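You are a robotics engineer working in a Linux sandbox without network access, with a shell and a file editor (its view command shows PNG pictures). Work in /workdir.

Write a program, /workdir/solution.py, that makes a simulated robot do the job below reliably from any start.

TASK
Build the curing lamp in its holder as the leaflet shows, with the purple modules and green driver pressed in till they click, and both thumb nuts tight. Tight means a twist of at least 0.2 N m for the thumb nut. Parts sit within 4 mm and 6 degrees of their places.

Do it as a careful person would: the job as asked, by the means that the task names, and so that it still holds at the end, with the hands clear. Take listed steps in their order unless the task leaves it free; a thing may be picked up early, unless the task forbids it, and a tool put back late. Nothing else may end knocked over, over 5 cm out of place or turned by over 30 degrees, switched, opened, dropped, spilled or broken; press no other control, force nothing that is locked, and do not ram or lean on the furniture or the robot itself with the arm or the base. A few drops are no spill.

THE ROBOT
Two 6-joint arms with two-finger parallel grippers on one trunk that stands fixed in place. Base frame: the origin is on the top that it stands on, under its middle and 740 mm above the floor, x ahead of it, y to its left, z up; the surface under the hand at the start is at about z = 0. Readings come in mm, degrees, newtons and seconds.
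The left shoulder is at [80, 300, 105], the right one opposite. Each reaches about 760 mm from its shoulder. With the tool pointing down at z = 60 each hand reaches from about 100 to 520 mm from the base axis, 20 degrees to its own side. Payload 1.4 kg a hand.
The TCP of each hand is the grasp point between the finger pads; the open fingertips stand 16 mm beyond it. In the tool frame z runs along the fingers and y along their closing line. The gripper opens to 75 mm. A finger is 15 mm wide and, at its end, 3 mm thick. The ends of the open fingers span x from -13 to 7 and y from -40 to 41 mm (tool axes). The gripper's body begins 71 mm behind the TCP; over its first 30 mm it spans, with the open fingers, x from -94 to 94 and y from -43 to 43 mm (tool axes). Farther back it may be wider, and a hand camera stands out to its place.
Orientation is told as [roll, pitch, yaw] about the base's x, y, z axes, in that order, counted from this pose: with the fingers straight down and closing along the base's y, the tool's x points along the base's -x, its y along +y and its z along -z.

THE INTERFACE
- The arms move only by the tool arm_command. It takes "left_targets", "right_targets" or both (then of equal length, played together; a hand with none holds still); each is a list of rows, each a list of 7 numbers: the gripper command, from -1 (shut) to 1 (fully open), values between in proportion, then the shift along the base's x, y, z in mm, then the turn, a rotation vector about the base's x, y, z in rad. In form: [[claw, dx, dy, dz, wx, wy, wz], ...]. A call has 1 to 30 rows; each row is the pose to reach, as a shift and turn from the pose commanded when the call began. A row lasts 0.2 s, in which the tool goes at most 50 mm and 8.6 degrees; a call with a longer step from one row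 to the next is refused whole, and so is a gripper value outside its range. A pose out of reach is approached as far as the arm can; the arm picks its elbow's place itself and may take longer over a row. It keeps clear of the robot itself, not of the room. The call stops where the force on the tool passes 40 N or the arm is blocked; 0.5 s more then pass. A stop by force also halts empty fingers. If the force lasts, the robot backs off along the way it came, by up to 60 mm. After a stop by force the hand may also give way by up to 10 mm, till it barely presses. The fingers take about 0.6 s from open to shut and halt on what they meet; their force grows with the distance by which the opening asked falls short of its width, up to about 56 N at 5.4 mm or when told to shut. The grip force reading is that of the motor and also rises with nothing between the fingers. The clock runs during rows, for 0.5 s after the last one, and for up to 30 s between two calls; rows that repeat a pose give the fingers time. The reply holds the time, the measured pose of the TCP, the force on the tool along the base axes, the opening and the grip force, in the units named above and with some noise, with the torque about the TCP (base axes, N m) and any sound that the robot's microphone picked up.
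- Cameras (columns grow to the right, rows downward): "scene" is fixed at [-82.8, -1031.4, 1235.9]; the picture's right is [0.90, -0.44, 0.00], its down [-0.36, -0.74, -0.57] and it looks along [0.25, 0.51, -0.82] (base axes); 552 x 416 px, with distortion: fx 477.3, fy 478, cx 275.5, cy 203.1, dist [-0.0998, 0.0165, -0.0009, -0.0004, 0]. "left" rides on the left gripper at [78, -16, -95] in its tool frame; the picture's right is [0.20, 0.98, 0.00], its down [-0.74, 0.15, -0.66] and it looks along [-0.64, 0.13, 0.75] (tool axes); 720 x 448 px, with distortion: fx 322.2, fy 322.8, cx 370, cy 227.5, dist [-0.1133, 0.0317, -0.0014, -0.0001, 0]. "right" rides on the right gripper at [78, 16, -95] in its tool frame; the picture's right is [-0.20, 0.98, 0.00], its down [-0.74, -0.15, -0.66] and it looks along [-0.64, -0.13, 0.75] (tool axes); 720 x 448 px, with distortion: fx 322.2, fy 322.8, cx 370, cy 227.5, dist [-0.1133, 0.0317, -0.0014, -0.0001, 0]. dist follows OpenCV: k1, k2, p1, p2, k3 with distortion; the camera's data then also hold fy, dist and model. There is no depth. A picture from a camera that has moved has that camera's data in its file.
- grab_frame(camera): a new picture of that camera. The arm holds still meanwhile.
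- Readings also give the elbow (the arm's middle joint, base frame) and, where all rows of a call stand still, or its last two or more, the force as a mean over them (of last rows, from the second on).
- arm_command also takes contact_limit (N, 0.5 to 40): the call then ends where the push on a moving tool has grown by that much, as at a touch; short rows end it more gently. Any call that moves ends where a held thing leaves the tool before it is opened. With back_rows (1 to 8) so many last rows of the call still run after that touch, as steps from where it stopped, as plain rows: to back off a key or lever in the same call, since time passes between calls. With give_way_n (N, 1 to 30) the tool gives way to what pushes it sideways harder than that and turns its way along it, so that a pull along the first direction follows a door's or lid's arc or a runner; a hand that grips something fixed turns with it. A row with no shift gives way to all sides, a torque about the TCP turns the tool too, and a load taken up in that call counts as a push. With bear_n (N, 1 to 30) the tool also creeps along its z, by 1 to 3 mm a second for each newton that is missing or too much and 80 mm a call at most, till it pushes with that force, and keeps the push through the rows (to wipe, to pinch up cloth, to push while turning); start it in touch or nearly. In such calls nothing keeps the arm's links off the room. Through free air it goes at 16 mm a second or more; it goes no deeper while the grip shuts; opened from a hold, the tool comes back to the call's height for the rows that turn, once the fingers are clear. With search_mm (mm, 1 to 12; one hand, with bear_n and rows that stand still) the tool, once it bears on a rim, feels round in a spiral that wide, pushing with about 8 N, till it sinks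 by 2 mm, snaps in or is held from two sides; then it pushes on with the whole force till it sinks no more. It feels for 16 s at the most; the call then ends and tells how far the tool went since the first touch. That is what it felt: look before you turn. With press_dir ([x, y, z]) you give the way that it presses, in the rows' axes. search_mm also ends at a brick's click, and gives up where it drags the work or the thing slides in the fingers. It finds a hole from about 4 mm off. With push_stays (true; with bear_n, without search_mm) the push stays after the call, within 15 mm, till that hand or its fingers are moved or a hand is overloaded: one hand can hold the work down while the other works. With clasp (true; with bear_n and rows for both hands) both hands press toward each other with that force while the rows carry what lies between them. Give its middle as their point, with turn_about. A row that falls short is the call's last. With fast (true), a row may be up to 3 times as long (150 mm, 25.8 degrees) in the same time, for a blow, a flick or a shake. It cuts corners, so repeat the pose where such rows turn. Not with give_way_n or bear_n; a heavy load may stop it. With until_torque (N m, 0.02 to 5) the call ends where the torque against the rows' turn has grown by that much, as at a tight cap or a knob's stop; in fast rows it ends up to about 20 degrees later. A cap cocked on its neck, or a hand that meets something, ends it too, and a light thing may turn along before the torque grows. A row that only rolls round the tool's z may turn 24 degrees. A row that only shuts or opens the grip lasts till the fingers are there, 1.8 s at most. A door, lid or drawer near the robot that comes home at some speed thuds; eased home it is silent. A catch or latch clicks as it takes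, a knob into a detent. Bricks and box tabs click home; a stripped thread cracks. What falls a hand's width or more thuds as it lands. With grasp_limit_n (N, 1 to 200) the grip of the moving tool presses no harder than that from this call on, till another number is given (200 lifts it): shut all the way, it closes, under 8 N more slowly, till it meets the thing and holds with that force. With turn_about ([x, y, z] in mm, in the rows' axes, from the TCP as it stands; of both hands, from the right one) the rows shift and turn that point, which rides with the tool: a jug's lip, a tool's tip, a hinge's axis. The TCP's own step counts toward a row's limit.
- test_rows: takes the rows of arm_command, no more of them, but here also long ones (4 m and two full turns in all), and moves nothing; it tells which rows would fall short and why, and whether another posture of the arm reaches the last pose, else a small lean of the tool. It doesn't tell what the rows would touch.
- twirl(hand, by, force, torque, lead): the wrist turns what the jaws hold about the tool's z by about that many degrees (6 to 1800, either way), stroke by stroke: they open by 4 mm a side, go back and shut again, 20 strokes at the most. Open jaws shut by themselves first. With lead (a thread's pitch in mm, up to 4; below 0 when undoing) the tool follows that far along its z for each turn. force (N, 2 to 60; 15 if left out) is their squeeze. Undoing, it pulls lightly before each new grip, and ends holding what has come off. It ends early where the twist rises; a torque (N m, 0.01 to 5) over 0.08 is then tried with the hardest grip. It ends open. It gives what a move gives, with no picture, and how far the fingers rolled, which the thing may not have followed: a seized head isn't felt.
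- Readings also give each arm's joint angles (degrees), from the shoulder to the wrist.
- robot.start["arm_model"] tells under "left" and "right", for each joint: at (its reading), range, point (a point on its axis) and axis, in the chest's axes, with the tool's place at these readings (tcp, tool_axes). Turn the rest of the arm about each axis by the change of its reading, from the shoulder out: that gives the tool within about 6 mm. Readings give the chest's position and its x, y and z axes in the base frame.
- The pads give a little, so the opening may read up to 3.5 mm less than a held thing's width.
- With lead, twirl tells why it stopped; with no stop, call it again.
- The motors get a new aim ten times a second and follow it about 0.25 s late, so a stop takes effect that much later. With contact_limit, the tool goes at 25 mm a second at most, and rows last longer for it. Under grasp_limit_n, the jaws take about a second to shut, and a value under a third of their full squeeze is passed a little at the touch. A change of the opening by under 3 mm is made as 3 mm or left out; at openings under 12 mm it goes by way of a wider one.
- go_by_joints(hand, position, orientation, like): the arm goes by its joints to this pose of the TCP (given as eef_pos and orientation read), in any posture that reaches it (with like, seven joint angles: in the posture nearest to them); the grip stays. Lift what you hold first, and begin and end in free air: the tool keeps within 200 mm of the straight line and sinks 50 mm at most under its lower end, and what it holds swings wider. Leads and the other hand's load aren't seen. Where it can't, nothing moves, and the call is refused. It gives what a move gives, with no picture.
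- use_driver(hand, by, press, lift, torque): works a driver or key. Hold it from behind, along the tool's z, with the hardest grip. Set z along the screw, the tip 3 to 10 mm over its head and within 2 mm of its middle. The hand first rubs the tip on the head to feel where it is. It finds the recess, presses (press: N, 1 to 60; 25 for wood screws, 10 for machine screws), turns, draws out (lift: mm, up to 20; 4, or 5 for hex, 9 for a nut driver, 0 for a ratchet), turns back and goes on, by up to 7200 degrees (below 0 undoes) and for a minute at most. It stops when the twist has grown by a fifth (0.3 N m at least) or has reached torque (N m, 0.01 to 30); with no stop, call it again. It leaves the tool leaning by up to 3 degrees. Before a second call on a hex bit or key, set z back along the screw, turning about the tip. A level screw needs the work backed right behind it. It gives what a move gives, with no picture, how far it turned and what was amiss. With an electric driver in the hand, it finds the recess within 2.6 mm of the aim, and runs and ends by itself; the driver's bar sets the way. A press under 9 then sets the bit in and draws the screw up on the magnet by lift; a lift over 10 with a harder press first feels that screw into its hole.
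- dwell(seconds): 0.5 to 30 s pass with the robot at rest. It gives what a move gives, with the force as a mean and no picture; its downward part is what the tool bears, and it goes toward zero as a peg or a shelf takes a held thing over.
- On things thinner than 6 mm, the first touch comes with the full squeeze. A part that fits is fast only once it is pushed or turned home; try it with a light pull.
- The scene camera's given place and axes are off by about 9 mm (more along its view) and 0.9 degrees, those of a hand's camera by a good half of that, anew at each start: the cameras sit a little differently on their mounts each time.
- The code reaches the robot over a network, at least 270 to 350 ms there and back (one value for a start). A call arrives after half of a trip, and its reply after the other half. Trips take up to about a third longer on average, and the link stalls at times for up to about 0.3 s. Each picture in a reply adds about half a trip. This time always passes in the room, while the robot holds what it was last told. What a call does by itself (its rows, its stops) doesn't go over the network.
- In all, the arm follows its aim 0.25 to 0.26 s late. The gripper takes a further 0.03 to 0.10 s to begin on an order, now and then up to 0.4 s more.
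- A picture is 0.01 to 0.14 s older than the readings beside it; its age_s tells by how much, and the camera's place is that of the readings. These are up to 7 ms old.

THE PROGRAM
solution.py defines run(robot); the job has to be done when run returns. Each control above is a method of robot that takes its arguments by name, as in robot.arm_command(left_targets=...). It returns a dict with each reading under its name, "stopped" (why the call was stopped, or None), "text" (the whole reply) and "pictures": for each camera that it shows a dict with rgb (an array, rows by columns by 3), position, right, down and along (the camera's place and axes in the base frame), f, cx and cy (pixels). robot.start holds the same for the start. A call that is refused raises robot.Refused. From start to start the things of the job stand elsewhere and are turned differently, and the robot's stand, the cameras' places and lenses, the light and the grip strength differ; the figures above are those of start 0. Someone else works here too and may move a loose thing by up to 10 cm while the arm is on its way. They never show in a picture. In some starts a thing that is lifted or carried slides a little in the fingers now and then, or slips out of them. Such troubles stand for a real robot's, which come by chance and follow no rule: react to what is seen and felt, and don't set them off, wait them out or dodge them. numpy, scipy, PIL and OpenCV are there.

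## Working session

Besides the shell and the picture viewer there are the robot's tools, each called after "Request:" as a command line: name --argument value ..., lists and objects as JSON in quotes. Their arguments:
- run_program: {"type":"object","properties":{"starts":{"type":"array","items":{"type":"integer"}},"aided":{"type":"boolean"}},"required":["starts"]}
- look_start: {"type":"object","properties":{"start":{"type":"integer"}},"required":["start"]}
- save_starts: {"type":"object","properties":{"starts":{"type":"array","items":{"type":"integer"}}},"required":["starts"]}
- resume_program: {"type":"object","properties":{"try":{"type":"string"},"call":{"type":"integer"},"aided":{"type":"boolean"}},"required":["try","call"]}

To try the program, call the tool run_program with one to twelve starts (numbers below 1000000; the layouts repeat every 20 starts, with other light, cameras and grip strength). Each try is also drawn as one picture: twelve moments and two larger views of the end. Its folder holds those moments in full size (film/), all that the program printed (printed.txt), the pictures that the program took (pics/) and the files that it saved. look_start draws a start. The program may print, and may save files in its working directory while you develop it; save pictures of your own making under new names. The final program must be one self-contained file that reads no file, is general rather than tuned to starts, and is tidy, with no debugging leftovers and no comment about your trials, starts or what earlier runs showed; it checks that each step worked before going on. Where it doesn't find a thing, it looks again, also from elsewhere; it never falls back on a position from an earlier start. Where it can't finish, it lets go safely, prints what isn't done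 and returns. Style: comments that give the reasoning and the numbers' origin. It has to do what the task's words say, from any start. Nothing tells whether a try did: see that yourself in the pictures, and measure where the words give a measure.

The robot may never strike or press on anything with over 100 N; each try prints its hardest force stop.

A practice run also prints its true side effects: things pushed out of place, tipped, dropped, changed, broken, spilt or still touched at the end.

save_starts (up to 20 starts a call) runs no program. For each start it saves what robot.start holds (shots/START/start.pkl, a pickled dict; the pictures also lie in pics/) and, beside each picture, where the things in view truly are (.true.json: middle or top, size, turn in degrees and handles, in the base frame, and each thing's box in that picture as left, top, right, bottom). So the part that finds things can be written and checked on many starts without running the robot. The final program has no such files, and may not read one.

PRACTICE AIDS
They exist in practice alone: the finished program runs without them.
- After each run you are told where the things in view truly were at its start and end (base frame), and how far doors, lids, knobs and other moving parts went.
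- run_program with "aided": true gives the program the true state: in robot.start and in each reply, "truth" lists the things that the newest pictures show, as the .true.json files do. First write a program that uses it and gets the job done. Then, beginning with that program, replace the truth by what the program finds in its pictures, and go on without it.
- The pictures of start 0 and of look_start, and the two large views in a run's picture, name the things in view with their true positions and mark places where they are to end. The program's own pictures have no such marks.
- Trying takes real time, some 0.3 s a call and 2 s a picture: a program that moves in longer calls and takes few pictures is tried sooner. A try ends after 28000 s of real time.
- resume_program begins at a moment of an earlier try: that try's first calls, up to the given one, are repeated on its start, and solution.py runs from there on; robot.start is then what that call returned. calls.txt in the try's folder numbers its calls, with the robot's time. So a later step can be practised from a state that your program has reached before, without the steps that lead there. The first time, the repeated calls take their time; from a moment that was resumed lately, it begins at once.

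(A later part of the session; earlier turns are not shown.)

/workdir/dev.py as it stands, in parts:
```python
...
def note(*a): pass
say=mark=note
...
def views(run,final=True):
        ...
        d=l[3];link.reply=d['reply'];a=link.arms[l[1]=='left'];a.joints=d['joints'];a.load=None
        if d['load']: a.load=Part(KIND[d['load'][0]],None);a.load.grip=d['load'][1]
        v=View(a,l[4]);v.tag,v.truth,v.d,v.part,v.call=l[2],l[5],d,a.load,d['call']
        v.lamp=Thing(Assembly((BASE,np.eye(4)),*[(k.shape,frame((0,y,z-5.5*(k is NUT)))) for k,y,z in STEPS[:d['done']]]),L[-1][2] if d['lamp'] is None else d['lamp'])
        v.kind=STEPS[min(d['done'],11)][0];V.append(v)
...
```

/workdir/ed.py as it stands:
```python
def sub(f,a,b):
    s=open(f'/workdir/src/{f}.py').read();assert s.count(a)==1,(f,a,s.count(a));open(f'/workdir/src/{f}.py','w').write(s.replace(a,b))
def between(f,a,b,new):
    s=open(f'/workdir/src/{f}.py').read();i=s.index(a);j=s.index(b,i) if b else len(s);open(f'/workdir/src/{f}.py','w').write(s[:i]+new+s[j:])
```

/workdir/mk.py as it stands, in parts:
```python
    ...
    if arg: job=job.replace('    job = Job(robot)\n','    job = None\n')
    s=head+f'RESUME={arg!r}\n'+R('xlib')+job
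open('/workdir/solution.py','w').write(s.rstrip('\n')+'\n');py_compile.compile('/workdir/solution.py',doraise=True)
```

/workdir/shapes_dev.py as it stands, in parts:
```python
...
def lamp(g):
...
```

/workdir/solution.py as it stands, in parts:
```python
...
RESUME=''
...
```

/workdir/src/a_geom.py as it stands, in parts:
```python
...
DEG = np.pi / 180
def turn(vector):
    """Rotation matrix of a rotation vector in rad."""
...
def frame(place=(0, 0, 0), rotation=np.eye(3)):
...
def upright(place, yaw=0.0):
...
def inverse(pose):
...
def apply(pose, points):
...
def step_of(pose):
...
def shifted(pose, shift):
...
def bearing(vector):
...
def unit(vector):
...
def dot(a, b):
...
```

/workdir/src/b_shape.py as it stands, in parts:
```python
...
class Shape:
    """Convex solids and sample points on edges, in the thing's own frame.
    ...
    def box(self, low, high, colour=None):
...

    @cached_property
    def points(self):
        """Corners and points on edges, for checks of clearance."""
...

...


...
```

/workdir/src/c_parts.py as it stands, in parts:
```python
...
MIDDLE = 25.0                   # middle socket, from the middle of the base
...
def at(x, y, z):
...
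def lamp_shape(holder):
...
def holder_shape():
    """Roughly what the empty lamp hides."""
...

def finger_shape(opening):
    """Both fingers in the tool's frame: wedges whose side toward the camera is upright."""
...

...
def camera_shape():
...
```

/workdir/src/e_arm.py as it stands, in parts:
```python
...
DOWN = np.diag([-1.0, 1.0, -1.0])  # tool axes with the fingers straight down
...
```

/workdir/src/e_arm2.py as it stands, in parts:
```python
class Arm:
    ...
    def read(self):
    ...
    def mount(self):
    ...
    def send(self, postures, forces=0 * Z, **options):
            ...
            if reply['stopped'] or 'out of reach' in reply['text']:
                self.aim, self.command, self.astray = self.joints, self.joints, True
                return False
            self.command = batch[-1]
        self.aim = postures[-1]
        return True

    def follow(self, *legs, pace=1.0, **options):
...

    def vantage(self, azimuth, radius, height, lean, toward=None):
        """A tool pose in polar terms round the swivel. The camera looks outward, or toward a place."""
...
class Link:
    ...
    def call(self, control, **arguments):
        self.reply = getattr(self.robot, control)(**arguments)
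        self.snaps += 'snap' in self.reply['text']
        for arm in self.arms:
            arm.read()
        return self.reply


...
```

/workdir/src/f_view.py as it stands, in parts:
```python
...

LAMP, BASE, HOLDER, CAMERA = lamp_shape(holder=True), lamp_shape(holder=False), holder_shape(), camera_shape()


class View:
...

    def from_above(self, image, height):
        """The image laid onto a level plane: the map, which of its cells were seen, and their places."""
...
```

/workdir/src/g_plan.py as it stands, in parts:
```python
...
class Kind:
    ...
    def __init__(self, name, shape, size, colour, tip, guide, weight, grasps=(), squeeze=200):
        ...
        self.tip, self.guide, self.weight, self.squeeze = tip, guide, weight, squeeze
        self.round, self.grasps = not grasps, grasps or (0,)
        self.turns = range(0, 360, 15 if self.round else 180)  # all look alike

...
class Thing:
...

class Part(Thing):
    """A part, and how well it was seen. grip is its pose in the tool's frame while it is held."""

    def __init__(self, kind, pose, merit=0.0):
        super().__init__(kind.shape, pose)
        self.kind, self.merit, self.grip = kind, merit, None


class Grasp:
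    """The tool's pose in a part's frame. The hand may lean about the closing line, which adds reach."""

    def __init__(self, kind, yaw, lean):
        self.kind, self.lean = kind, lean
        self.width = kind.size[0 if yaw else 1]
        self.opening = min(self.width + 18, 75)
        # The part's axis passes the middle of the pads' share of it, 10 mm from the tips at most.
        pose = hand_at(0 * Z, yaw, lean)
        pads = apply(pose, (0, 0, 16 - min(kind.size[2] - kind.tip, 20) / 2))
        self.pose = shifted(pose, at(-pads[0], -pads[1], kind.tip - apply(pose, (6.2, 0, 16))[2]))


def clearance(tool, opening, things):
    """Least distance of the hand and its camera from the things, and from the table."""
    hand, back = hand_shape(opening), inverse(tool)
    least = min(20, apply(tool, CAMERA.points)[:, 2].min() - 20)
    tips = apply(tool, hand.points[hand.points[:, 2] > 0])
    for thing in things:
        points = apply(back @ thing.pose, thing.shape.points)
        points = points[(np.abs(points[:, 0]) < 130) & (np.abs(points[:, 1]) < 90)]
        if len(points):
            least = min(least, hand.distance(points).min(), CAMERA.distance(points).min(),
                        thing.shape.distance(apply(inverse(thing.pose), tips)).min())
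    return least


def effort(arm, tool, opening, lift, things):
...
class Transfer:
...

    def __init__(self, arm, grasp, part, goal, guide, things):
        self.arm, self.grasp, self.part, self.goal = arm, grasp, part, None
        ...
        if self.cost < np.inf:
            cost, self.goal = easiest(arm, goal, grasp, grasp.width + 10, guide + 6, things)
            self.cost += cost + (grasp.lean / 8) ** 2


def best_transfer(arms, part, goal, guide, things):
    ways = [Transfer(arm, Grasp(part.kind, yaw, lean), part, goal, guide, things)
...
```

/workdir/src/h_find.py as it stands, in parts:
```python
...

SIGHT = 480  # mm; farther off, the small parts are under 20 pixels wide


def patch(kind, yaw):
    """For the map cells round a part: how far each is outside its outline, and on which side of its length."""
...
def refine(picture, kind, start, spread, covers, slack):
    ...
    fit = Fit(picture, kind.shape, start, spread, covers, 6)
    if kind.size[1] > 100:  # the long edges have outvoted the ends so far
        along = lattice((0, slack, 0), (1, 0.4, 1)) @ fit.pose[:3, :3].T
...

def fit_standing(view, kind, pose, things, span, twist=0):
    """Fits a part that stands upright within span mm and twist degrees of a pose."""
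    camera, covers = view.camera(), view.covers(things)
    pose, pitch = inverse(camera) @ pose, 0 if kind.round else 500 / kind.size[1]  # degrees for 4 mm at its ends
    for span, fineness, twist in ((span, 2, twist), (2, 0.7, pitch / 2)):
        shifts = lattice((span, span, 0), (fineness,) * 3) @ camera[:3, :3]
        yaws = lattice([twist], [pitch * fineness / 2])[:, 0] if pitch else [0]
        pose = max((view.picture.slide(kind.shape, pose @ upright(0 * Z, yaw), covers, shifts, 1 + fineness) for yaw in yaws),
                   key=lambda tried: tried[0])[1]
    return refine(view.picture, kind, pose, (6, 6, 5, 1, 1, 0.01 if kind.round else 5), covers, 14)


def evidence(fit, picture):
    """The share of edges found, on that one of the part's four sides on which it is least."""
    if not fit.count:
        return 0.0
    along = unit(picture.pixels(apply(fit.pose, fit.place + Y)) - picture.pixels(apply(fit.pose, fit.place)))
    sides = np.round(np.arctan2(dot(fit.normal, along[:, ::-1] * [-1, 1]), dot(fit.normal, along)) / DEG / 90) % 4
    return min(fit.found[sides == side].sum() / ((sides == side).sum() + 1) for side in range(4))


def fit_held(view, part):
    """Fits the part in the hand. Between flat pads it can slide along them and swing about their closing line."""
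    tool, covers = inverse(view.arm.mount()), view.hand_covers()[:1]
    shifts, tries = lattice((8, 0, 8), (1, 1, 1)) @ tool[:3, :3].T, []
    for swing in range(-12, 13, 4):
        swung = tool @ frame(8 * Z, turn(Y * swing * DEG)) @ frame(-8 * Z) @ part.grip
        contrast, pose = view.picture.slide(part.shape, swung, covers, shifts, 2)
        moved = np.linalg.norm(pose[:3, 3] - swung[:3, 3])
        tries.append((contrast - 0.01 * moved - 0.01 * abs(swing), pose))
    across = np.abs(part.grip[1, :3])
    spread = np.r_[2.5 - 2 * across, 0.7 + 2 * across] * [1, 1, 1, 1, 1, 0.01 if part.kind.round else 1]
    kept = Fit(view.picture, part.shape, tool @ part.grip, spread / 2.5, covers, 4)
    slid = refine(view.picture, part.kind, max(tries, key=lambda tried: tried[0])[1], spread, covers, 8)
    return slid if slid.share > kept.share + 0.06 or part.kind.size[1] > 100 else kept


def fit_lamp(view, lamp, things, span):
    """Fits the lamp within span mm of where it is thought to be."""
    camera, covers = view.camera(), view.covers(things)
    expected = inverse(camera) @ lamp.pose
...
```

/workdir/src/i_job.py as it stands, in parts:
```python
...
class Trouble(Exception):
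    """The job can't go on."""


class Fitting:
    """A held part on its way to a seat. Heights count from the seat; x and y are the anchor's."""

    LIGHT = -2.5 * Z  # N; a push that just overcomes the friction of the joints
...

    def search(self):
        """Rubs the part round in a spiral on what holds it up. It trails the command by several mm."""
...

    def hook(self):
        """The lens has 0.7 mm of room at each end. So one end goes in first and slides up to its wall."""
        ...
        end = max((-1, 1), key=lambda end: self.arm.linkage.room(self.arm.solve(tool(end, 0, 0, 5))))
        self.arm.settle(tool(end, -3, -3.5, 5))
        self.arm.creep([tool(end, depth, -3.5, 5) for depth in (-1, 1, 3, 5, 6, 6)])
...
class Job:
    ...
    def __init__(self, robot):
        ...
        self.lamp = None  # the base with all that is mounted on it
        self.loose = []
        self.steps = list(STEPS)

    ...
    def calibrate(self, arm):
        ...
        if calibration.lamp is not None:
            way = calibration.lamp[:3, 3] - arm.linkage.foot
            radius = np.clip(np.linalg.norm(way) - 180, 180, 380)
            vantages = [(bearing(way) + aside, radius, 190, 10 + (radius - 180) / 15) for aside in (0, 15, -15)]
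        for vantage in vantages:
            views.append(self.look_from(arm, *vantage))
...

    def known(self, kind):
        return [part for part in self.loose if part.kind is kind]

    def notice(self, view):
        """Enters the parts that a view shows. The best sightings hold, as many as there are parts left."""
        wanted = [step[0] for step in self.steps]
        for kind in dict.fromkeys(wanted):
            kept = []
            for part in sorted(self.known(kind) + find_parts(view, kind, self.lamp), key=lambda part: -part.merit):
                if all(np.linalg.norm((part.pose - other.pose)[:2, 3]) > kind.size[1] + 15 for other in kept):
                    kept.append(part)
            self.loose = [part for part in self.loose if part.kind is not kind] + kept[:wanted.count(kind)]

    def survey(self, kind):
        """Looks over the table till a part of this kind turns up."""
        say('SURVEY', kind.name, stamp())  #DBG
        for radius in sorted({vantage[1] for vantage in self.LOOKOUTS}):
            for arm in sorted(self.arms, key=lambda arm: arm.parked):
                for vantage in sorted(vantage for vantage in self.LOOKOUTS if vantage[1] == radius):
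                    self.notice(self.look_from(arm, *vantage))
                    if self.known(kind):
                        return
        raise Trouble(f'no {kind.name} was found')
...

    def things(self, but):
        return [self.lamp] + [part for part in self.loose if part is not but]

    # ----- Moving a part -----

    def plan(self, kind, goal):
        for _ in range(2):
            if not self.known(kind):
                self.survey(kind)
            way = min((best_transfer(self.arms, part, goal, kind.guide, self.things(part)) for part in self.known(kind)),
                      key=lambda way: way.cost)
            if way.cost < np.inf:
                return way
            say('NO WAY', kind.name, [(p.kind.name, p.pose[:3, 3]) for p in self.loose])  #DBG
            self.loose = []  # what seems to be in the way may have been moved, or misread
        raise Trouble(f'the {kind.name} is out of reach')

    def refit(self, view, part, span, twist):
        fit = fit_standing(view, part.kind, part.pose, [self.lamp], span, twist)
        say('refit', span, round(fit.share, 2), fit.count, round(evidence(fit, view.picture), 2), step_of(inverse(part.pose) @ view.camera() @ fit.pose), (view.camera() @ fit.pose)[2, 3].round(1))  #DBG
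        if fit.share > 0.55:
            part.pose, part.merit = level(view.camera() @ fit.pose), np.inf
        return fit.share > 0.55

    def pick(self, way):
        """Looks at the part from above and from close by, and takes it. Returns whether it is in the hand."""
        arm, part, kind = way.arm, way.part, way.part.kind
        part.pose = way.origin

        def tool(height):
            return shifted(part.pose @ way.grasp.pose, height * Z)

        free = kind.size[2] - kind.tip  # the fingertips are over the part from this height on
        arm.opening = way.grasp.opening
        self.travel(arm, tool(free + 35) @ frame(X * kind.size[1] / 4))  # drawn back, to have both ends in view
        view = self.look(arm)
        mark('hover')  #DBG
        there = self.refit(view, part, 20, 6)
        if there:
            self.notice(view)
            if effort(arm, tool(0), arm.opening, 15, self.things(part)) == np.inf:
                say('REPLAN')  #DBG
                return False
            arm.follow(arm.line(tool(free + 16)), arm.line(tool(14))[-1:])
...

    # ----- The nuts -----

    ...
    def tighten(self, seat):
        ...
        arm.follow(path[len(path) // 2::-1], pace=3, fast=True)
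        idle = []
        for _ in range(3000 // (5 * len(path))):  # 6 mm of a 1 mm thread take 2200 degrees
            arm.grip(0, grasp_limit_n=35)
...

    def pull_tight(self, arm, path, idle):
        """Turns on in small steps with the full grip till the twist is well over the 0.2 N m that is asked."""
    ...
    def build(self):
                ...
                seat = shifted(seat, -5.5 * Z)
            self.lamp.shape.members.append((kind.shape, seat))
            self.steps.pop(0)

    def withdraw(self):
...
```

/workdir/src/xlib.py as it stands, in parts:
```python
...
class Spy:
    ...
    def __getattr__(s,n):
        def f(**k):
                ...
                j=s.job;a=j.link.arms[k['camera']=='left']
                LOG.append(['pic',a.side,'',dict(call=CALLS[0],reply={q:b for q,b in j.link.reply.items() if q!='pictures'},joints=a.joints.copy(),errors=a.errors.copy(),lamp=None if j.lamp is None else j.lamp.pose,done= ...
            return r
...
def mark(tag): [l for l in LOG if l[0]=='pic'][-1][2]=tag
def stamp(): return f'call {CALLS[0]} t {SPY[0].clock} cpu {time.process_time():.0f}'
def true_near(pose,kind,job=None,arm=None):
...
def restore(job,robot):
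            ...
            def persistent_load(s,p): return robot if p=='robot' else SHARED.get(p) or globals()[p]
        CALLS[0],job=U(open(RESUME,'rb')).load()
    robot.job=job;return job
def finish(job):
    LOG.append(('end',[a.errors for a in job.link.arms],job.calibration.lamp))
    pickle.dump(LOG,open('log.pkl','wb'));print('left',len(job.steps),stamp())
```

```bash
cd /workdir && cat > e.py <<'EOF'
from ed import *
# --- arm: resync after a stop, refusals
sub('e_arm2',"""                self.aim, self.command, self.astray = self.joints, self.joints, True
                return False
            self.command = batch[-1]
        self.aim = postures[-1]
        return True
""","""                self.regain()
                return False
            self.command = batch[-1]
        self.aim = postures[-1]
        return True

    def regain(self):
        \"\"\"A stop leaves the command at an unknown place. A move by the joints, to where they are, sets it anew.\"\"\"
        self.aim, self.command, self.astray = self.joints, self.joints, True
        pose = self.linkage.pose(self.joints)
        angles = Rotation.from_matrix(pose[:3, :3] @ DOWN).as_euler('xyz', degrees=True)
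        self.link.call('go_by_joints', hand=self.side, position=pose[:3, 3].tolist(), orientation=angles.tolist(),
                       like=[float(angle) for angle in self['joint angles']])
""")
sub('e_arm2',"""        self.reply = getattr(self.robot, control)(**arguments)
""","""        try:
            self.reply = getattr(self.robot, control)(**arguments)
        except self.robot.Refused as refusal:  # nothing has moved, so the readings hold
            say('REFUSED', control, refusal)  #DBG
            self.reply = {**self.reply, 'stopped': str(refusal), 'text': ''}
""")
# --- finding
between('h_find','def fit_standing(','def fit_lamp(','''def fit_standing(view, kind, pose, things, span, twist=0):
    """Fits a part that stands upright within span mm and twist degrees of a pose."""
    camera, covers = view.camera(), view.covers(things)
    given = pose = inverse(camera) @ pose
    pitch = 0 if kind.round else 500 / kind.size[1]  # degrees for 4 mm at its ends
    for span, fineness, twist in ((span, 2, twist), (2, 0.7, pitch / 2)):
        shifts = lattice((span, span, 0), (fineness,) * 3) @ camera[:3, :3]
        yaws = lattice([twist], [pitch * fineness / 2])[:, 0] if pitch else [0]
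        pose = max((view.picture.slide(kind.shape, pose @ upright(0 * Z, yaw), covers, shifts, 1 + fineness) for yaw in yaws),
                   key=lambda tried: tried[0])[1]
    starts = (pose, given) if kind is REFLECTOR else (pose,)  # in dim light its thin rim is lost to the coarse search
    spread = (6, 6, 5, 1, 1, 0.01 if kind.round else 5)
    return max((refine(view.picture, kind, start, spread, covers, 14) for start in starts), key=lambda fit: fit.share)


def evidence(fit, picture, credit=0):
    """The share of edges found, on that one of the part's four sides on which it is least.

    credit: so many samples count as found on each side, for a part that needn't be wholly in view.
    """
    if not fit.count:
        return 0.0
    along = unit(picture.pixels(apply(fit.pose, fit.place + Y)) - picture.pixels(apply(fit.pose, fit.place)))
    sides = np.round(np.arctan2(dot(fit.normal, along[:, ::-1] * [-1, 1]), dot(fit.normal, along)) / DEG / 90) % 4
    return min((fit.found[sides == side].sum() + credit) / ((sides == side).sum() + max(credit, 1)) for side in range(4))


def fit_held(view, part):
    """Fits the part in the hand. Between flat pads it can slide along them and swing about their closing line."""
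    tool, covers = inverse(view.arm.mount()), view.hand_covers()[:1]
    shifts, tries = lattice((9, 0, 9), (1, 1, 1)) @ tool[:3, :3].T, []
    for swing in range(-12, 13, 4):
        swung = tool @ frame(8 * Z, turn(Y * swing * DEG)) @ frame(-8 * Z) @ part.taken
        contrast, pose = view.picture.slide(part.shape, swung, covers, shifts, 2)
        moved = np.linalg.norm(pose[:3, 3] - swung[:3, 3])
        tries.append((contrast - 0.01 * moved - 0.01 * abs(swing), pose))
    across = np.abs(part.taken[1, :3])
    spread = np.r_[2.5 - 2 * across, 0.7 + 2 * across] * [1, 1, 1, 1, 1, 0.01 if part.kind.round else 1]
    kept = Fit(view.picture, part.shape, tool @ part.taken, spread / 2.5, covers, 4)
    slid = refine(view.picture, part.kind, max(tries, key=lambda tried: tried[0])[1], spread, covers, 8)
    return slid if slid.share > kept.share + 0.06 or part.kind.long else kept


''')
sub('h_find',"    if kind.size[1] > 100:  # the long","    if kind.long:  # the long")
# --- plan
sub('g_plan',"        self.round, self.grasps = not grasps, grasps or (0,)\n","        self.round, self.long, self.grasps = not grasps, size[1] > 100, grasps or (0,)\n")
between('g_plan','class Part(Thing):','def clearance(','''class Part(Thing):
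    """A part, and how well it was seen. In the tool's frame: how it was taken, and how it is held by now."""

    def __init__(self, kind, pose, merit=0.0):
        super().__init__(kind.shape, pose)
        self.kind, self.merit, self.taken, self.grip = kind, merit, None, None

    def overlaps(self, other):
        """Whether the two would fill the same place, so that one sighting is old or false."""
        spines, room = [], -6  # mm that sightings may err by
        for part in (self, other):
            half = part.kind.size[:2] / 2
            spines.append(apply(part.pose, np.outer(np.linspace(-1, 1, 15), [*(half - half.min()), 0]))[:, :2])
            room += half.min()
        return np.linalg.norm(spines[0][:, None] - spines[1], axis=-1).min() < room


class Grasp:
    """The tool's pose in a part's frame. The hand may lean about the closing line, which adds reach.

    Where others stand close by, it may open with less to spare, or take a long part off its middle.
    """

    def __init__(self, kind, yaw, lean, spare=18, aside=0):
        self.kind, self.lean = kind, lean
        self.width = kind.size[0 if yaw else 1]
        self.opening = self.width + spare
        self.cost = (lean / 8) ** 2 + (18 - spare) / 2 + abs(aside) / 2
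        # The part's axis passes the middle of the pads' share of it, 10 mm from the tips at most.
        pose = hand_at(0 * Z, yaw, lean)
        pads = apply(pose, (0, 0, 16 - min(kind.size[2] - kind.tip, 20) / 2))
        self.pose = shifted(pose, at(-pads[0], aside - pads[1], kind.tip - apply(pose, (6.2, 0, 16))[2]))


''')
sub('g_plan',"            self.cost += cost + (grasp.lean / 8) ** 2\n","            self.cost += cost + grasp.cost\n")
between('g_plan','def best_transfer(','','''def best_transfer(arms, part, goal, things):
    kind, ways = part.kind, []
    for spare, aside in [(18, 0), (10, 0)] + [(spare, aside) for spare in (18, 10) for aside in (-25, 25) if kind.long]:
        ways += [Transfer(arm, Grasp(kind, yaw, lean, spare, aside), part, goal, things)
                 for arm in arms for yaw in kind.grasps for lean in range(0, 31, 6)]
        if min(way.cost for way in ways) < 30:  # roomy enough
            break
    return min(ways, key=lambda way: way.cost)
''')
sub('g_plan',"    def __init__(self, arm, grasp, part, goal, guide, things):","    def __init__(self, arm, grasp, part, goal, things):")
sub('g_plan',"grasp.width + 10, guide + 6, things)","grasp.width + 10, part.kind.guide + 6, things)")
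sub('../dev',"a.load.grip=d['load'][1]","a.load.grip=d['load'][1];a.load.taken=d['load'][-1]")
sub('xlib',"(a.load.kind.name,a.load.grip)","(a.load.kind.name,a.load.grip,a.load.taken)")
EOF
python e.py; grep -h "^==" runs/024*/say.txt | awk '{for(i=1;i<=NF;i++) if($i=="cost") print $2,$(i+1)}' | sort | awk '{a[$1]=a[$1]" "$2} END{for(k in a) print k,a[k]}' | cut -c1-260
cat > t20.py <<'EOF'
from dev import *
from collections import defaultdict
R=defaultdict(list)
for run in sorted(glob.glob('runs/024*')):
    for v in views(run[5:]):
        if v.tag in('hover','near'):
            c=[p for n,p in v.d['loose'] if n==v.kind.name]
            P=min(c,key=lambda p:np.linalg.norm((p-v.arm.pose(v.joints))[:2,3]))
            f=fit_standing(v,v.kind,P,[v.lamp],*((20,6) if v.tag=='hover' else (3,0)))
            R[v.kind.name,v.tag].append((round(evidence(f,v.picture,2),2),round(f.share,2),run[-2:],v.call))
for k in sorted(R): print(k,len(R[k]),*[f'{a}/{b}/{c}:{d}' for a,b,c,d in sorted(R[k])[:5]],'min share',sorted(r[1] for r in R[k])[:4])
EOF
OMP_NUM_THREADS=1 python t20.py
```

```text
light  11.9 11.9 12.0 12.0 12.0 12.1 12.1 12.2 12.2 12.2 12.2 12.3 12.3 12.3 12.4 12.4 12.4 12.5 12.5 12.5 12.6 12.7 12.7 12.7 12.8 13.0 13.1 13.2 13.3 13.3 13.4 13.9 14.4 15.2 15.8 16.3
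rod  11.2 11.4 11.6 11.8 11.9 12.2 12.2 12.3 14.6 14.9
driver  8.1 8.2 8.3 8.3 8.3 8.4 8.6 8.6 8.7 9.2 9.3 9.8
reflector  10.1 10.4 10.6 10.6 10.7 10.8 11.1 11.2 11.2 11.4 11.5 11.6 11.6 11.8 11.8 11.9 13.0 13.4 14.5 15.1 15.1 8.6 8.9 9.0 9.0 9.1 9.1 9.2 9.2 9.3 9.3 9.3 9.4 9.4 9.5 9.6 9.6 9.7 9.7 9.7 9.7 9.7 9.7 9.7 9.8 9.8 9.8
thumb  10.0 10.6 17.7 17.9 8.1 8.3 8.3 8.5 8.7 8.8 8.8 9.0 9.1 9.3 9.3 9.4 9.5 9.6
hood  10.1 10.4 10.6 12.2 12.4 12.4 12.9 12.9 9.0 9.1 9.7
housing  10.3 10.9 10.9 11.8 12.4 12.9 13.0 14.0 8.8 9.1 9.1
('driver', 'hover') 12 0.97/1.0/44:114 1.0/1.0/40:95 1.0/1.0/41:93 1.0/1.0/42:102 1.0/1.0/43:91 min share [1.0, 1.0, 1.0, 1.0]
('driver', 'near') 12 1.0/1.0/40:98 1.0/1.0/41:96 1.0/1.0/42:105 1.0/1.0/43:94 1.0/1.0/44:117 min share [1.0, 1.0, 1.0, 1.0]
('hood', 'hover') 11 0.73/0.8/44:259 0.74/0.86/57:225 0.76/0.89/40:239 0.79/0.9/58:265 0.85/0.92/58:253 min share [0.8, 0.86, 0.89, 0.9]
('hood', 'near') 11 0.13/0.69/40:242 0.22/0.56/58:257 0.42/0.71/44:262 0.75/0.86/42:246 0.76/0.86/58:269 min share [0.56, 0.69, 0.71, 0.86]
('housing', 'hover') 11 0.66/0.82/48:173 0.7/0.82/57:174 0.75/0.81/43:184 0.75/0.85/52:205 0.76/0.88/42:186 min share [0.8, 0.81, 0.82, 0.82]
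('housing', 'near') 11 0.38/0.79/53:191 0.47/0.82/40:188 0.47/0.85/44:203 0.5/0.84/47:174 0.56/0.82/57:177 min share [0.79, 0.79, 0.8, 0.82]
('light module', 'hover') 36 0.87/0.95/47:42 0.87/0.96/42:26 0.87/0.96/44:38 0.88/0.93/47:22 0.91/0.96/41:28 min share [0.93, 0.95, 0.96, 0.96]
('light module', 'near') 36 0.82/0.92/44:41 0.86/0.93/46:30 0.86/0.95/41:51 0.86/0.95/46:70 0.86/0.96/44:65 min share [0.92, 0.93, 0.95, 0.95]
('reflector', 'hover') 47 0.04/0.14/41:123 0.07/0.35/41:236 0.1/0.37/41:217 0.15/0.18/41:197 0.45/0.68/43:142 min share [0.14, 0.18, 0.35, 0.37]
('reflector', 'near') 36 0.36/0.64/48:122 0.55/0.74/52:191 0.65/0.82/47:110 0.66/0.82/46:112 0.67/0.74/41:152 min share [0.64, 0.74, 0.74, 0.77]
('rod lens', 'hover') 10 0.73/0.8/58:222 0.76/0.88/40:213 0.78/0.86/52:229 0.79/0.8/48:199 0.79/0.86/46:204 min share [0.8, 0.8, 0.86, 0.86]
('rod lens', 'near') 10 0.67/0.92/48:202 0.73/0.91/44:234 0.76/0.93/42:221 0.76/0.94/46:208 0.81/0.93/40:216 min share [0.9, 0.91, 0.92, 0.93]
('thumb nut', 'hover') 18 0.11/0.18/44:372 0.71/0.85/44:381 0.78/0.83/46:334 0.78/0.85/42:266 0.81/0.88/42:334 min share [0.18, 0.83, 0.85, 0.85]
('thumb nut', 'near') 17 0.12/0.07/52:283 0.59/0.73/44:294 0.65/0.8/42:269 0.67/0.77/53:306 0.69/0.8/44:384 min share [0.07, 0.73, 0.77, 0.78]
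```

```bash
cd /workdir && cat > e.py <<'EOF'
from ed import *
sub('e_arm2',"    def vantage(self,",'''    def descend(self, pose):
        """Eases the tool down 8 mm at a time, so that a finger that lands on something presses only some newtons."""
        top = self.pose(self.aim)[2, 3] - pose[2, 3]
        heights = np.linspace(top, 0, 2 + max(0, int(top / 8)))
        for upper, lower in zip(heights, heights[1:]):
            self.creep([shifted(pose, height * Z) for height in np.r_[np.linspace(upper, lower, 4)[1:], lower]])
            note('descend', (self.pose() - pose)[:3, 3] - lower * Z)  #DBG
            if self.astray or self.pose()[2, 3] > pose[2, 3] + lower + 4.5:
                return False
        return True

    def overlook(self, place, aside=0):
        """The vantage from which a place and some 15 cm round it are in view."""
        way = (place - self.linkage.foot)[:2]
        radius = np.clip(np.linalg.norm(way) - 150, 180, 380)
        return bearing(way) + aside, radius, 190, 10 + (radius - 180) / 15

    def vantage(self,''')
sub('f_view',"    def from_above(self,",'''    def shows(self, thing):
        points = apply(inverse(self.camera()) @ thing.pose, thing.shape.points)
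        pixels = self.picture.pixels(points)
        return np.mean(self.picture.inside(pixels) & (points[:, 2] > 15) & (np.linalg.norm(points, axis=1) < SIGHT)
                       & (sample(self.clear, pixels[None])[0] > 0.5)) > 0.9

    def from_above(self,''')
sub('h_find',"SIGHT = 480  # mm; farther off, the small parts are under 20 pixels wide\n\n\n","")
sub('f_view',"holder_shape(), camera_shape()\n","holder_shape(), camera_shape()\nSIGHT = 480  # mm; farther off, the small parts are under 20 pixels wide\n")
sub('c_parts',"def finger_shape(",'''def snag_shape():
    """Stands for whatever a fingertip has landed on."""
    shape = Shape()
    shape.box((-5, -5, -6), (5, 5, 0))
    return shape


def finger_shape(''')
sub('b_shape',"    @cached_property\n    def points(self):",'''    def blank(self):
        """The same solids, with no edges to go by."""
        shape = Shape()
        shape.solids, shape.corners = self.solids, self.corners
        return shape

    @cached_property
    def points(self):''')
sub('i_job','''    """The job can't go on."""
''','''    """The job can't go on."""


class Miss(Exception):
    """An attempt went wrong, and another may work."""
''')
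between('i_job','    def search(self):','    def hook(self):','''    def search(self, radius=9):
        """Rubs the part round in a spiral on what holds it up. It trails the command by several mm.

        A long part has to meet two holes or slots, so it is also turned to and fro.
        """
        height, radii = self.height() - 1, np.r_[np.linspace(2, radius, 5 * radius), radius * np.linspace(0.75, 0, 4), 0]
        wiggle = self.kind.long * np.minimum(radii / 3, 3) * np.sin(1.3 * np.arange(len(radii)))
        self.arm.creep([self.tool(height, r * np.cos(0.8 * i), r * np.sin(0.8 * i), turn(Z * yaw * DEG))
                        for i, (r, yaw) in enumerate(zip(radii, wiggle))], self.LIGHT)
        say('SEARCH', radius, self.offset())  #DBG

    def lower(self):
        """Brings the part down in stages, with a search where it is held up. Returns whether it is down."""
        searches = [8, 11, 14]
        while self.arm.holds() and not self.arm.astray:
            aim = self.height() - max(6, self.kind.guide / 6)
            aim = aim if aim > self.REST else -1
            self.sink(aim)
            if self.height() < self.REST and aim < 0:
                return True
            if self.height() > aim + 2.5:
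                if not searches:
                    break
                self.search(searches.pop(0))
        return False

''')
sub('i_job',"self.arm.settle(tool(end, -3, -3.5, 5))","self.arm.settle(tool(end, -3, -3.5, 5), 0.8)")
sub('i_job',"        self.loose = []\n        self.steps","        self.loose = []   # sightings of parts, the best first\n        self.snags = []   # places where a finger has landed\n        self.steps")
sub('i_job','''            way = calibration.lamp[:3, 3] - arm.linkage.foot
            radius = np.clip(np.linalg.norm(way) - 180, 180, 380)
            vantages = [(bearing(way) + aside, radius, 190, 10 + (radius - 180) / 15) for aside in (0, 15, -15)]
''','''            vantages = [arm.overlook(calibration.lamp[:3, 3], aside) for aside in (0, 15, -15)]
''')
between('i_job','    def known(self, kind):','    def survey(','''    def known(self, kind):
        """The best sightings of a kind, as many as there are parts left."""
        return [part for part in self.loose if part.kind is kind][:sum(step[0] is kind for step in self.steps)]

    def notice(self, view):
        """Enters the parts that a view shows. One that is missing loses merit, but still counts as an obstacle."""
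        sightings, self.loose = self.loose, []
        for part in sightings:
            part.merit -= 0.4 * view.shows(part)
        for kind in dict.fromkeys(step[0] for step in self.steps):
            sightings += find_parts(view, kind, self.lamp)
        for part in sorted(sightings, key=lambda part: -part.merit):
            if not any(part.overlaps(other) for other in self.loose):
                self.loose.append(part)

    def forget(self, part):
        self.loose = [other for other in self.loose if not other.overlaps(part)]

    def obstacles(self, part):
        return [self.lamp] + self.snags + [other for other in self.loose if not other.overlaps(part)]

''')
between('i_job','    def things(self, but):','    # ----- The nuts','''    # ----- Moving a part -----

    def plan(self, kind, goal):
        for _ in range(2):
            if not self.known(kind):
                self.survey(kind)
            way = min((best_transfer(self.arms, part, goal, self.obstacles(part)) for part in self.known(kind)),
                      key=lambda way: way.cost)
            if way.cost < np.inf:
                return way
            say('NO WAY', kind.name, [(p.kind.name, p.pose[:3, 3]) for p in self.loose])  #DBG
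            self.loose, self.snags = [], []  # what seems to be in the way may have been moved, or misread
        raise Trouble(f'the {kind.name} is out of reach')

    def confirm(self, way, span, twist=0, around=True):
        """Looks whether the part is still there and, with around, whether the fingers still have room."""
        view, part = self.look(way.arm), way.part
        mark('hover' if twist else 'middle' if around else 'near')  #DBG
        fit = fit_standing(view, part.kind, part.pose, [self.lamp], span, twist)
        say('refit', span, round(fit.share, 2), fit.count, round(evidence(fit, view.picture, 2), 2), step_of(inverse(part.pose) @ view.camera() @ fit.pose), (view.camera() @ fit.pose)[2, 3].round(1))  #DBG
        self.forget(part)
        if fit.share < 0.55 or evidence(fit, view.picture, 2) < 0.28:  # a long part's sides fit anywhere along it
            say('NOT THERE', true_near(part.pose, part.kind))  #DBG
            raise Miss
        part.pose = level(view.camera() @ fit.pose)
        self.loose.append(Part(part.kind, part.pose, 1.0))
        if around:
            self.notice(view)
            if effort(way.arm, part.pose @ way.grasp.pose, way.grasp.opening, 15, self.obstacles(part)) == np.inf:
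                say('REPLAN')  #DBG
                raise Miss

    def pick(self, way):
        """Takes the part. It may be moved at any time, so the hand looks three times on its way down."""
        arm, part, grasp = way.arm, way.part, way.grasp
        part.pose = way.origin

        def tool(height):
            return shifted(part.pose @ grasp.pose, height * Z)

        over = part.kind.size[2] - part.kind.tip + 8
        arm.opening = grasp.opening
        # Higher than the tallest part, and drawn back to have both ends in view.
        self.travel(arm, tool(max(over + 27, 62)) @ frame(X * part.kind.size[1] / 4))
        self.confirm(way, 20, 6)
        arm.go(tool(over + 10))
        arm.settle(tool(over), 2.5)
        self.confirm(way, 6)
        if arm.descend(tool(4)):
            self.confirm(way, 3, around=False)
            arm.settle(tool(0), 1.2)
        say('at grasp', step_of(inverse(tool(0)) @ arm.pose()))  #DBG
        if arm.pose()[2, 3] > tool(3.5)[2, 3]:
            say('SNAG', true_near(part.pose, part.kind, self, arm))  #DBG
            self.snags += [Thing(SNAG, frame(apply(arm.pose(), (0, side * (grasp.opening / 2 + 1.5), 16)))) for side in (-1, 1)]
            raise Miss
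        self.forget(part)
        arm.grip(0, grasp_limit_n=part.kind.squeeze)
        say('grip', arm['grip_width'], arm['grip_force'])  #DBG
        if arm.astray or abs(arm['grip_width'] - grasp.width + 1) > 3:
            say('BAD GRIP', true_near(part.pose, part.kind, self, arm))  #DBG
            raise Miss
        part.grip = part.taken = inverse(arm.pose()) @ part.pose
        part.grip[1, 3] = 0  # the fingers have centred it
        way.origin, arm.load, arm.width = part.pose, part, arm['grip_width']

    def sight(self, fitting, span):
        """Sees how the part sits in the hand and where the lamp is. In one picture, the arm's errors drop out."""
        arm, part = fitting.arm, fitting.arm.load
        if not arm.holds():
            raise Miss
        view = self.look(arm)
        mark('over' if span > 3 else 'close')  #DBG
        fit = fit_held(view, part)
        say('in hand', round(fit.share, 2), fit.count, step_of(arm.mount() @ fit.pose @ inverse(part.taken)), 'tip', apply(inverse(arm.mount() @ fit.pose), 16 * Z)[2].round(1))  #DBG
        if fit.share > 0.45:
            part.grip = arm.mount() @ fit.pose
            view.held = [(part.shape, part.grip)]
        self.track_lamp(view, span)
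        say('aligned', fitting.offset())  #DBG

    def align(self, fitting):
        """Brings the held part just over its guide."""
        arm, kind = fitting.arm, fitting.kind
        places = [fitting.tool(kind.guide + 20)]  # from here the seat shows in front of a small part
        if kind.long:  # that hides the lamp, but for a stud; so the lamp is first viewed past its side
            side = np.sign(arm.seat[1, 3])
            shifts = [places[0][:3, :3] @ at(60, across * side, 0) * [1, 1, 0] for across in (60, -75)]
            places = [shifted(places[0], shift) for shift in shifts] + places
        self.travel(arm, next((pose for pose in places if effort(arm, pose, 75, 0, []) < np.inf), places[-1]))
        self.sight(fitting, 7)
        if kind.long:
            self.travel(arm, fitting.tool(kind.guide + 14))
        arm.settle(fitting.tool(kind.guide + 3), 1.5)
        self.sight(fitting, 1.5 if kind.long else 3)
        inject(self)  #DBG
        if np.linalg.norm((fitting.offset() - (kind.guide + 3) * Z) * [1, 1, 0.4]) > 0.6:
            arm.settle(fitting.tool(kind.guide + 3), 0.5)

    def release(self, way):
        arm, part = way.arm, way.part
        arm.send([arm.joints])  # ends the push, or the hand would drop as the fingers open
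        part.pose, arm.load = arm.pose() @ part.grip, None
        arm.grip(way.grasp.width + 10)
        arm.go(shifted(arm.pose(), (part.kind.size[2] + 20) * Z))

    def deliver(self, way):
        """Takes the held part to its seat and lets go of it."""
        fitting = Fitting(way.arm, self.lamp, way.goal)
        for _ in range(3):
            self.align(fitting)
            if fitting.insert():
                return self.release(way)
            if not way.arm.holds():
                break
            say('AGAIN', stamp())  #DBG
        raise Miss

    def seated(self, way, seat):
        """Looks whether the part lies on its seat, and returns just where."""
        view, part = self.look(way.arm), way.part
        mark('after')  #DBG
        self.track_lamp(view, 4, [part])
        expected = inverse(view.camera()) @ self.lamp.pose @ seat
        fit = Fit(view.picture, part.shape, expected, (2, 2, 0.5, 1, 1, 0.01 if part.kind.round else 1), view.covers([self.lamp]), 6)
        miss = step_of(inverse(expected) @ fit.pose)
        say('seated', round(fit.share, 2), fit.count, miss, true_near(self.lamp.pose @ seat, part.kind))  #DBG
        if fit.share < 0.45 or np.linalg.norm(miss[:3]) > 4:
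            say('NOT SEATED')  #DBG
            self.loose.insert(0, Part(part.kind, level(part.pose), 1.0))
            raise Miss
        return seat @ upright(miss[:3] * [1, 1, 0], miss[5]) if part.kind.long else seat

    def start_over(self, way):
        """Frees the hand after a miss, and looks where the part is now."""
        arm, part, places = way.arm, way.part, [way.origin[:3, 3]]
        if arm.holds():
            say('PUT BACK')  #DBG
            fitting = Fitting(arm, Thing(None, way.origin), way.origin)
            self.travel(arm, fitting.tool(20))
            arm.settle(fitting.tool(9), 1.2)
            for height in (3, -1):
                fitting.sink(height)
            self.release(way)
            self.loose.insert(0, Part(part.kind, level(part.pose), 0.5))
        else:
            if arm.load:  # it has slipped out, and the arm stopped there
                say('LOST', arm['grip_width'], arm.pose()[:3, 3], true_near(arm.pose(), part.kind, self, arm))  #DBG
                places.append(arm.pose()[:3, 3])
            arm.load = None
            arm.grip(way.grasp.opening)
            arm.go(shifted(arm.pose(), part.kind.size[2] * Z))
        for place in places:
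            self.notice(self.look_from(arm, *arm.overlook(place)))

    def mount(self, kind, seat):
        for _ in range(8):
            way = self.plan(kind, self.lamp.pose @ seat)
            say('==', kind.name, way.arm.side, 'lean', way.grasp.lean, 'cost', round(way.cost, 1), way.part.pose[:3, 3], 'known', len(self.loose), stamp())  #DBG
            try:
                self.pick(way)
                self.deliver(way)
                return self.seated(way, seat)
            except Miss:
                self.start_over(way)
        raise Trouble(f'the {kind.name} could not be mounted')

''')
between('i_job','        idle = []\n','    def pull_tight','''        idle, turned = [0.07], 0  # the twist that the wrist's own friction shows, N m
        while turned < 3000:      # 6 mm of a 1 mm thread take 2200 degrees
            arm.grip(0, grasp_limit_n=35)
            if abs(arm['grip_width'] - 25) > 3:
                raise Trouble('a thumb nut came off its stud')
            whole = arm.follow(path, pace=3, fast=True, until_torque=0.15)
            twist, done = arm['moment'][2], path[:1 + np.searchsorted(path[:, 5], arm.joints[5])]
            say('turned', whole, 5 * len(done), twist, arm['contact_force'], arm['grip_width'])  #DBG
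            turned += max(5 * len(done), 100)
            arm.grip(36)
            arm.follow(done[::-1], pace=3, fast=True)
            if whole and twist < np.median(idle) + 0.08:
                idle.append(twist)
            elif self.pull_tight(arm, path, np.median(idle)):
                arm.go(shifted(arm.pose(), 30 * Z))
                return
        raise Trouble('a thumb nut does not get tight')

''')
sub('i_job',"""            self.lamp.shape.members.append((kind.shape, seat))
            self.steps.pop(0)
""","""            # A reflector has play on its module, so its edges are no guide to the lamp.
            self.lamp.shape.members.append((kind.shape.blank() if kind is REFLECTOR else kind.shape, seat))
            self.steps, self.snags = self.steps[1:], []
""")
sub('f_view',"LAMP, BASE, HOLDER, CAMERA = lamp_shape(holder=True), lamp_shape(holder=False), holder_shape(), camera_shape()\n","LAMP, BASE, HOLDER = lamp_shape(holder=True), lamp_shape(holder=False), holder_shape()\nCAMERA, SNAG = camera_shape(), snag_shape()\n")
sub('xlib',"def stamp()","""INJECT=[]
def inject(job):
    if INJECT: e=INJECT.pop(0);say('INJECT',e);job.lamp.pose=job.lamp.pose@frame((0,MIDDLE,0))@upright((*e[:2],0),e[2])@frame((0,-MIDDLE,0))
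def stamp()""")
sub('../dev',"(k.shape,frame((0,y,z-5.5*(k is NUT))))","(k.shape.blank() if k is REFLECTOR else k.shape,frame((0,y,z-5.5*(k is NUT))))")
EOF
python e.py && ./mk.py && python chk.py
```

```text
attrs? ['Pickler', 'Unpickler', '__module__', '__name__', 'as_euler', 'as_matrix', 'as_rotvec', 'equations', 'from_euler', 'from_matrix', 'grab_frame', 'inv', 'matrix_rank', 'neighbors', 'norm', 'process_time', 'simplices', 'time']
unused ['OUT', 'persistent_id', 'persistent_load', 'run', 'tilt_of']
```

```bash
cd /workdir && python - <<'EOF'
s=open('mk.py').read()
s=s.replace("+R('xlib')+job\n","+R('xlib')+job+(R(sys.argv[2]) if len(sys.argv)>2 else '')\n");open('mk.py','w').write(s)
from ed import *
sub('xlib',"        CALLS[0],job=U(open(RESUME,'rb')).load()\n","""        CALLS[0],job=U(open(RESUME,'rb')).load()
        job.snags=getattr(job,'snags',[]);job.loose.sort(key=lambda p:-p.merit)
        job.lamp.shape.members=[(s.blank() if s is REFLECTOR.shape else s,p) for s,p in job.lamp.shape.members]
        for a in job.link.arms: a.trim=getattr(a,'trim',np.zeros(6))
""")
EOF
cat > src/x6.py <<'EOF'
def run(robot):
    robot=Spy(robot);job=restore(None,robot)
    kind,y,z=job.steps[0]
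    try:
        for _ in range(3):
            way=job.plan(kind,job.lamp.pose@frame((0,y,z)))
            try: job.pick(way);break
            except Miss: job.start_over(way)
        f=Fitting(way.arm,job.lamp,way.goal)
        for e in [(0,0,0),(0,0,0),(2,0,0),(0,2.5,0),(0,0,1.2),(-3,1,1),(2,-3,-1),(4,0,1.5)]:
            say('--',e,stamp());INJECT[:]=[e];job.align(f)
            if e==(0,0,0): say(f.offset())
            ok=f.lower();say('RESULT',e,ok,f.offset())
            if not way.arm.holds(): break
    finally: finish(job)
EOF
ls runs/024_start43/*.pkl runs/024_start58/*.pkl | tr '\n' ' '; grep "^==" runs/024_start43/say.txt | tail -1;  grep "^==" runs/024_start58/say.txt | tail -3
```

```text
runs/024_start43/log.pkl runs/024_start43/s113.pkl runs/024_start43/s140.pkl runs/024_start43/s160.pkl runs/024_start43/s182.pkl runs/024_start43/s24.pkl runs/024_start43/s45.pkl runs/024_start43/s67.pkl runs/024_start43/s89.pkl runs/024_start58/log.pkl runs/024_start58/s100.pkl runs/024_start58/s123.pkl runs/024_start58/s147.pkl runs/024_start58/s168.pkl runs/024_start58/s192.pkl runs/024_start58/s219.pkl runs/024_start58/s250.pkl runs/024_start58/s26.pkl runs/024_start58/s49.pkl runs/024_start58/s73.pkl == housing right lean 12 cost 11.8 [362.4  85.5   5.4] known 4 call 182 t 475.3 cpu 221
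== rod lens right lean 12 cost 14.9 [ 316.1 -269.9   11.7] known 4 call 219 t 595.7 cpu 256
== hood right lean 12 cost 12.9 [ 385.8 -258.1    6.8] known 3 call 250 t 672.4 cpu 262
== hood right lean 12 cost 12.9 [ 372.4 -264.1    4.1] known 3 call 263 t 710.7 cpu 266
```

```bash
cd /workdir && ./mk.py /workdir/runs/024_start43/s182.pkl x6
```

```text
(no output)
```

Request:
resume_program --try "024_start43" --call 182 --aided true

```text
start 43: the program ran to its end; ended at 953 s after 162 calls; force stops 0; side effects: cl housing is still touched; picture: runs/026_start43/film.png
truly, at the start (base frame, mm): reflector middle [266.0, 125.0, 18.0], turned -71.0 degrees; reflector middle [288.0, 58.0, 18.0], turned -71.0 degrees; lamp housing middle [358.0, 82.0, 32.0], turned -71.0 degrees; rod lens middle [272.0, -625.0, 22.0], turned -23.0 degrees; glare hood middle [337.0, -653.0, 16.0], turned -113.0 degrees; light module middle [202.0, 104.0, 11.0], turned -71.0 degrees; light module middle [225.0, 37.0, 11.0], turned -71.0 degrees; light module middle [247.0, -29.0, 11.0], turned -71.0 degrees; thumb nut middle [205.0, -602.0, 12.0], turned -113.0 degrees; thumb nut middle [178.0, -667.0, 12.0], turned -113.0 degrees; driver block middle [241.0, -531.0, 22.0], turned -113.0 degrees; finned lamp base middle [310.0, -300.0, 60.0], turned -90.0 degrees; leaflet middle [615.0, -311.0, 133.0], turned -79.0 degrees; kitting tray middle [296.0, 61.0, 7.0], turned -71.0 degrees; lens cradle middle [272.0, -625.0, 12.0], turned -113.0 degrees; kitting tray middle [276.0, -627.0, 7.0], turned -113.0 degrees
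truly, at the end (base frame, mm): reflector middle [310.0, -316.0, 65.0], turned 49.0 degrees; reflector middle [310.0, -276.0, 65.0], turned -11.0 degrees; reflector middle [310.0, -237.0, 65.0], turned -131.0 degrees; lamp housing middle [310.0, -276.0, 77.0], turned -89.0 degrees; rod lens middle [272.0, -625.0, 22.0], turned -22.0 degrees; glare hood middle [337.0, -653.0, 16.0], turned -113.0 degrees; light module middle [310.0, -316.0, 53.0], turned -25.0 degrees; thumb nut middle [205.0, -602.0, 12.0], turned -113.0 degrees; thumb nut middle [178.0, -667.0, 12.0], turned -113.0 degrees; driver block middle [311.0, -401.0, 64.0], turned -90.0 degrees; finned lamp base middle [310.0, -301.0, 60.0], turned -90.0 degrees; leaflet middle [615.0, -311.0, 133.0], turned -79.0 degrees; kitting tray middle [296.0, 61.0, 7.0], turned -71.0 degrees; lens cradle middle [272.0, -625.0, 12.0], turned -113.0 degrees; kitting tray middle [276.0, -627.0, 7.0], turned -113.0 degrees
left 5 call 344 t 952.4 cpu 20
```

```bash
cd /workdir && cat runs/026*/say.txt | grep -v "^sink" | cut -c1-130
```

```text
refit 20 0.82 265 0.75 [-0.7  0.3  0.5  0.6 -0.2  0. ] 5.9
refit 6 0.78 212 0.63 [ 0.  -0.6  0.5  0.4 -0.3 -0.1] 6.3
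refit 3 0.81 211 0.66 [ 0.   0.5  0.2  0.8 -0.3  0. ] 6.6
at grasp [-0.3 -0.3 -0.3  0.2  0.  -0.1]
grip 49.5 54.6
-- (0, 0, 0) call 197 t 515.0 cpu 13
in hand 0.9 211 [ 0.3  0.2  0.1  0.3 -0.8 -0.1] tip 16.2
lamp 0.95 41 [ 0.7 -0.2 -0.2 -0.   0.  -0.1]
aligned [ 0.8  0.  85.5]
in hand 0.9 212 [ 0.3  0.2  0.1  0.2 -0.8 -0.1] tip 16.1
lamp 0.9 27 [-0.2  0.   0.  -0.  -0.   0. ]
aligned [-1.  -0.1 70.6]
INJECT (0, 0, 0)
[-0.1  0.4 70.1]
RESULT (0, 0, 0) True [0.7 0.1 0.8]
-- (0, 0, 0) call 213 t 553.7 cpu 14
in hand 0.91 214 [ 0.3  0.2  0.1  0.3 -0.8 -0.1] tip 16.2
lamp 0.91 39 [-0.5 -0.  -0.1  0.   0.   0.1]
aligned [-1.3 -0.4 84.8]
in hand 0.89 209 [ 0.3  0.2  0.1  0.3 -0.9 -0.1] tip 16.2
lamp 0.97 29 [-0.  0. -0. -0.  0.  0.]
aligned [ 0.1  0.2 69.9]
INJECT (0, 0, 0)
[ 0.1  0.2 69.9]
SEARCH 8 [-0.6  0.1 60.7]
RESULT (0, 0, 0) True [-0.1  1.1  0.4]
-- (2, 0, 0) call 226 t 586.6 cpu 14
in hand 0.9 211 [ 0.3  0.2  0.1  0.3 -0.8 -0.1] tip 16.2
lamp 0.91 39 [-0.8  0.5  0.4  0.  -0.   0.1]
aligned [-1.5 -0.1 83.2]
in hand 0.88 207 [ 0.3  0.2  0.1  0.3 -0.8 -0.1] tip 16.2
lamp 1.0 28 [ 0.2 -0.   0.   0.   0.  -0. ]
aligned [-0.8 -0.2 69.6]
INJECT (2, 0, 0)
RESULT (2, 0, 0) True [-0.1  0.2  0.3]
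-- (0, 2.5, 0) call 240 t 617.4 cpu 15
in hand 0.9 212 [ 0.3  0.2  0.1  0.3 -0.8 -0. ] tip 16.2
lamp 0.95 41 [-1.  -0.4 -0.5 -0.  -0.   0.1]
aligned [-0.3  0.3 84.5]
in hand 0.9 212 [ 0.3  0.2  0.1  0.3 -0.8 -0. ] tip 16.1
lamp 0.93 28 [-0.2  0.   0.  -0.  -0.   0. ]
aligned [-0.7  0.5 70.6]
INJECT (0, 2.5, 0)
SEARCH 8 [-0.3 -1.8 63.6]
RESULT (0, 2.5, 0) True [-0.1 -1.   1.2]
-- (0, 0, 1.2) call 257 t 662.2 cpu 16
in hand 0.9 213 [ 0.3  0.2  0.1  0.3 -0.9 -0. ] tip 16.2
lamp 0.98 42 [-0.3 -0.7 -0.7 -0.  -0.   0. ]
aligned [-1.2 -0.7 85.4]
in hand 0.9 212 [ 0.3  0.2  0.1  0.3 -0.9 -0. ] tip 16.2
lamp 0.93 27 [ 0.2 -0.  -0.   0.   0.  -0. ]
aligned [-0.9 -0.2 70. ]
INJECT (0, 0, 1.2)
SEARCH 8 [ 0.3 -1.2 62.5]
SEARCH 11 [ 0.9 -0.7 53. ]
RESULT (0, 0, 1.2) True [ 1.1 -0.6  1.3]
-- (-3, 1, 1) call 275 t 717.9 cpu 17
in hand 0.91 213 [ 0.4  0.2  0.1  0.3 -1.4  0. ] tip 16.2
lamp 0.91 39 [ 1.1 -0.   0.1  0.   0.  -0.1]
aligned [-2.2 -0.9 83.6]
in hand 0.89 210 [ 0.4  0.2  0.1  0.3 -1.4  0. ] tip 16.2
lamp 0.97 28 [ 0.5 -0.1 -0.   0.   0.  -0.1]
aligned [-0.4 -1.1 69. ]
INJECT (-3, 1, 1)
SEARCH 8 [ 1.8 -0.1 68.4]
SEARCH 11 [ 2.6 -2.4 63.6]
SEARCH 14 [ 2.4 -1.7 54.1]
RESULT (-3, 1, 1) True [ 3.3 -1.2  1.2]
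-- (2, -3, -1) call 299 t 798.9 cpu 18
in hand 0.9 212 [ 0.4  0.2  0.2  0.3 -2.   0.1] tip 16.2
lamp 0.93 40 [ 3.7 -2.3 -1.8  0.   0.1 -0.4]
aligned [-5.9  0.4 86.8]
in hand 0.9 210 [ 0.4  0.2  0.2  0.4 -2.   0.1] tip 16.2
lamp 0.93 28 [ 0.1 -0.  -0.   0.   0.  -0. ]
aligned [ 0.   0.  69.5]
INJECT (2, -3, -1)
SEARCH 8 [-2.   1.6 64.9]
SEARCH 11 [-1.7  0.4 54.1]
SEARCH 14 [-3.   3.   3.8]
RESULT (2, -3, -1) False [-2.5  3.   3.3]
-- (4, 0, 1.5) call 321 t 874.2 cpu 19
in hand 0.91 213 [ 0.2  0.2 -0.1  0.5 -0.8  0.3] tip 16.0
lamp 0.93 40 [-2.8  0.5  0.3 -0.  -0.1  0.3]
aligned [ 2.   0.2 83.7]
in hand 0.9 211 [ 0.2  0.2 -0.1  0.5 -0.8  0.3] tip 16.0
lamp 0.86 25 [-0.1  0.   0.  -0.  -0.   0. ]
aligned [ 0.   0.5 69.5]
INJECT (4, 0, 1.5)
SEARCH 8 [ 0.4 -0.8 67.6]
SEARCH 11 [-3.9  1.2 61.5]
SEARCH 14 [-3.9  2.  51. ]
RESULT (4, 0, 1.5) False [-3.8  2.1  4.6]
```

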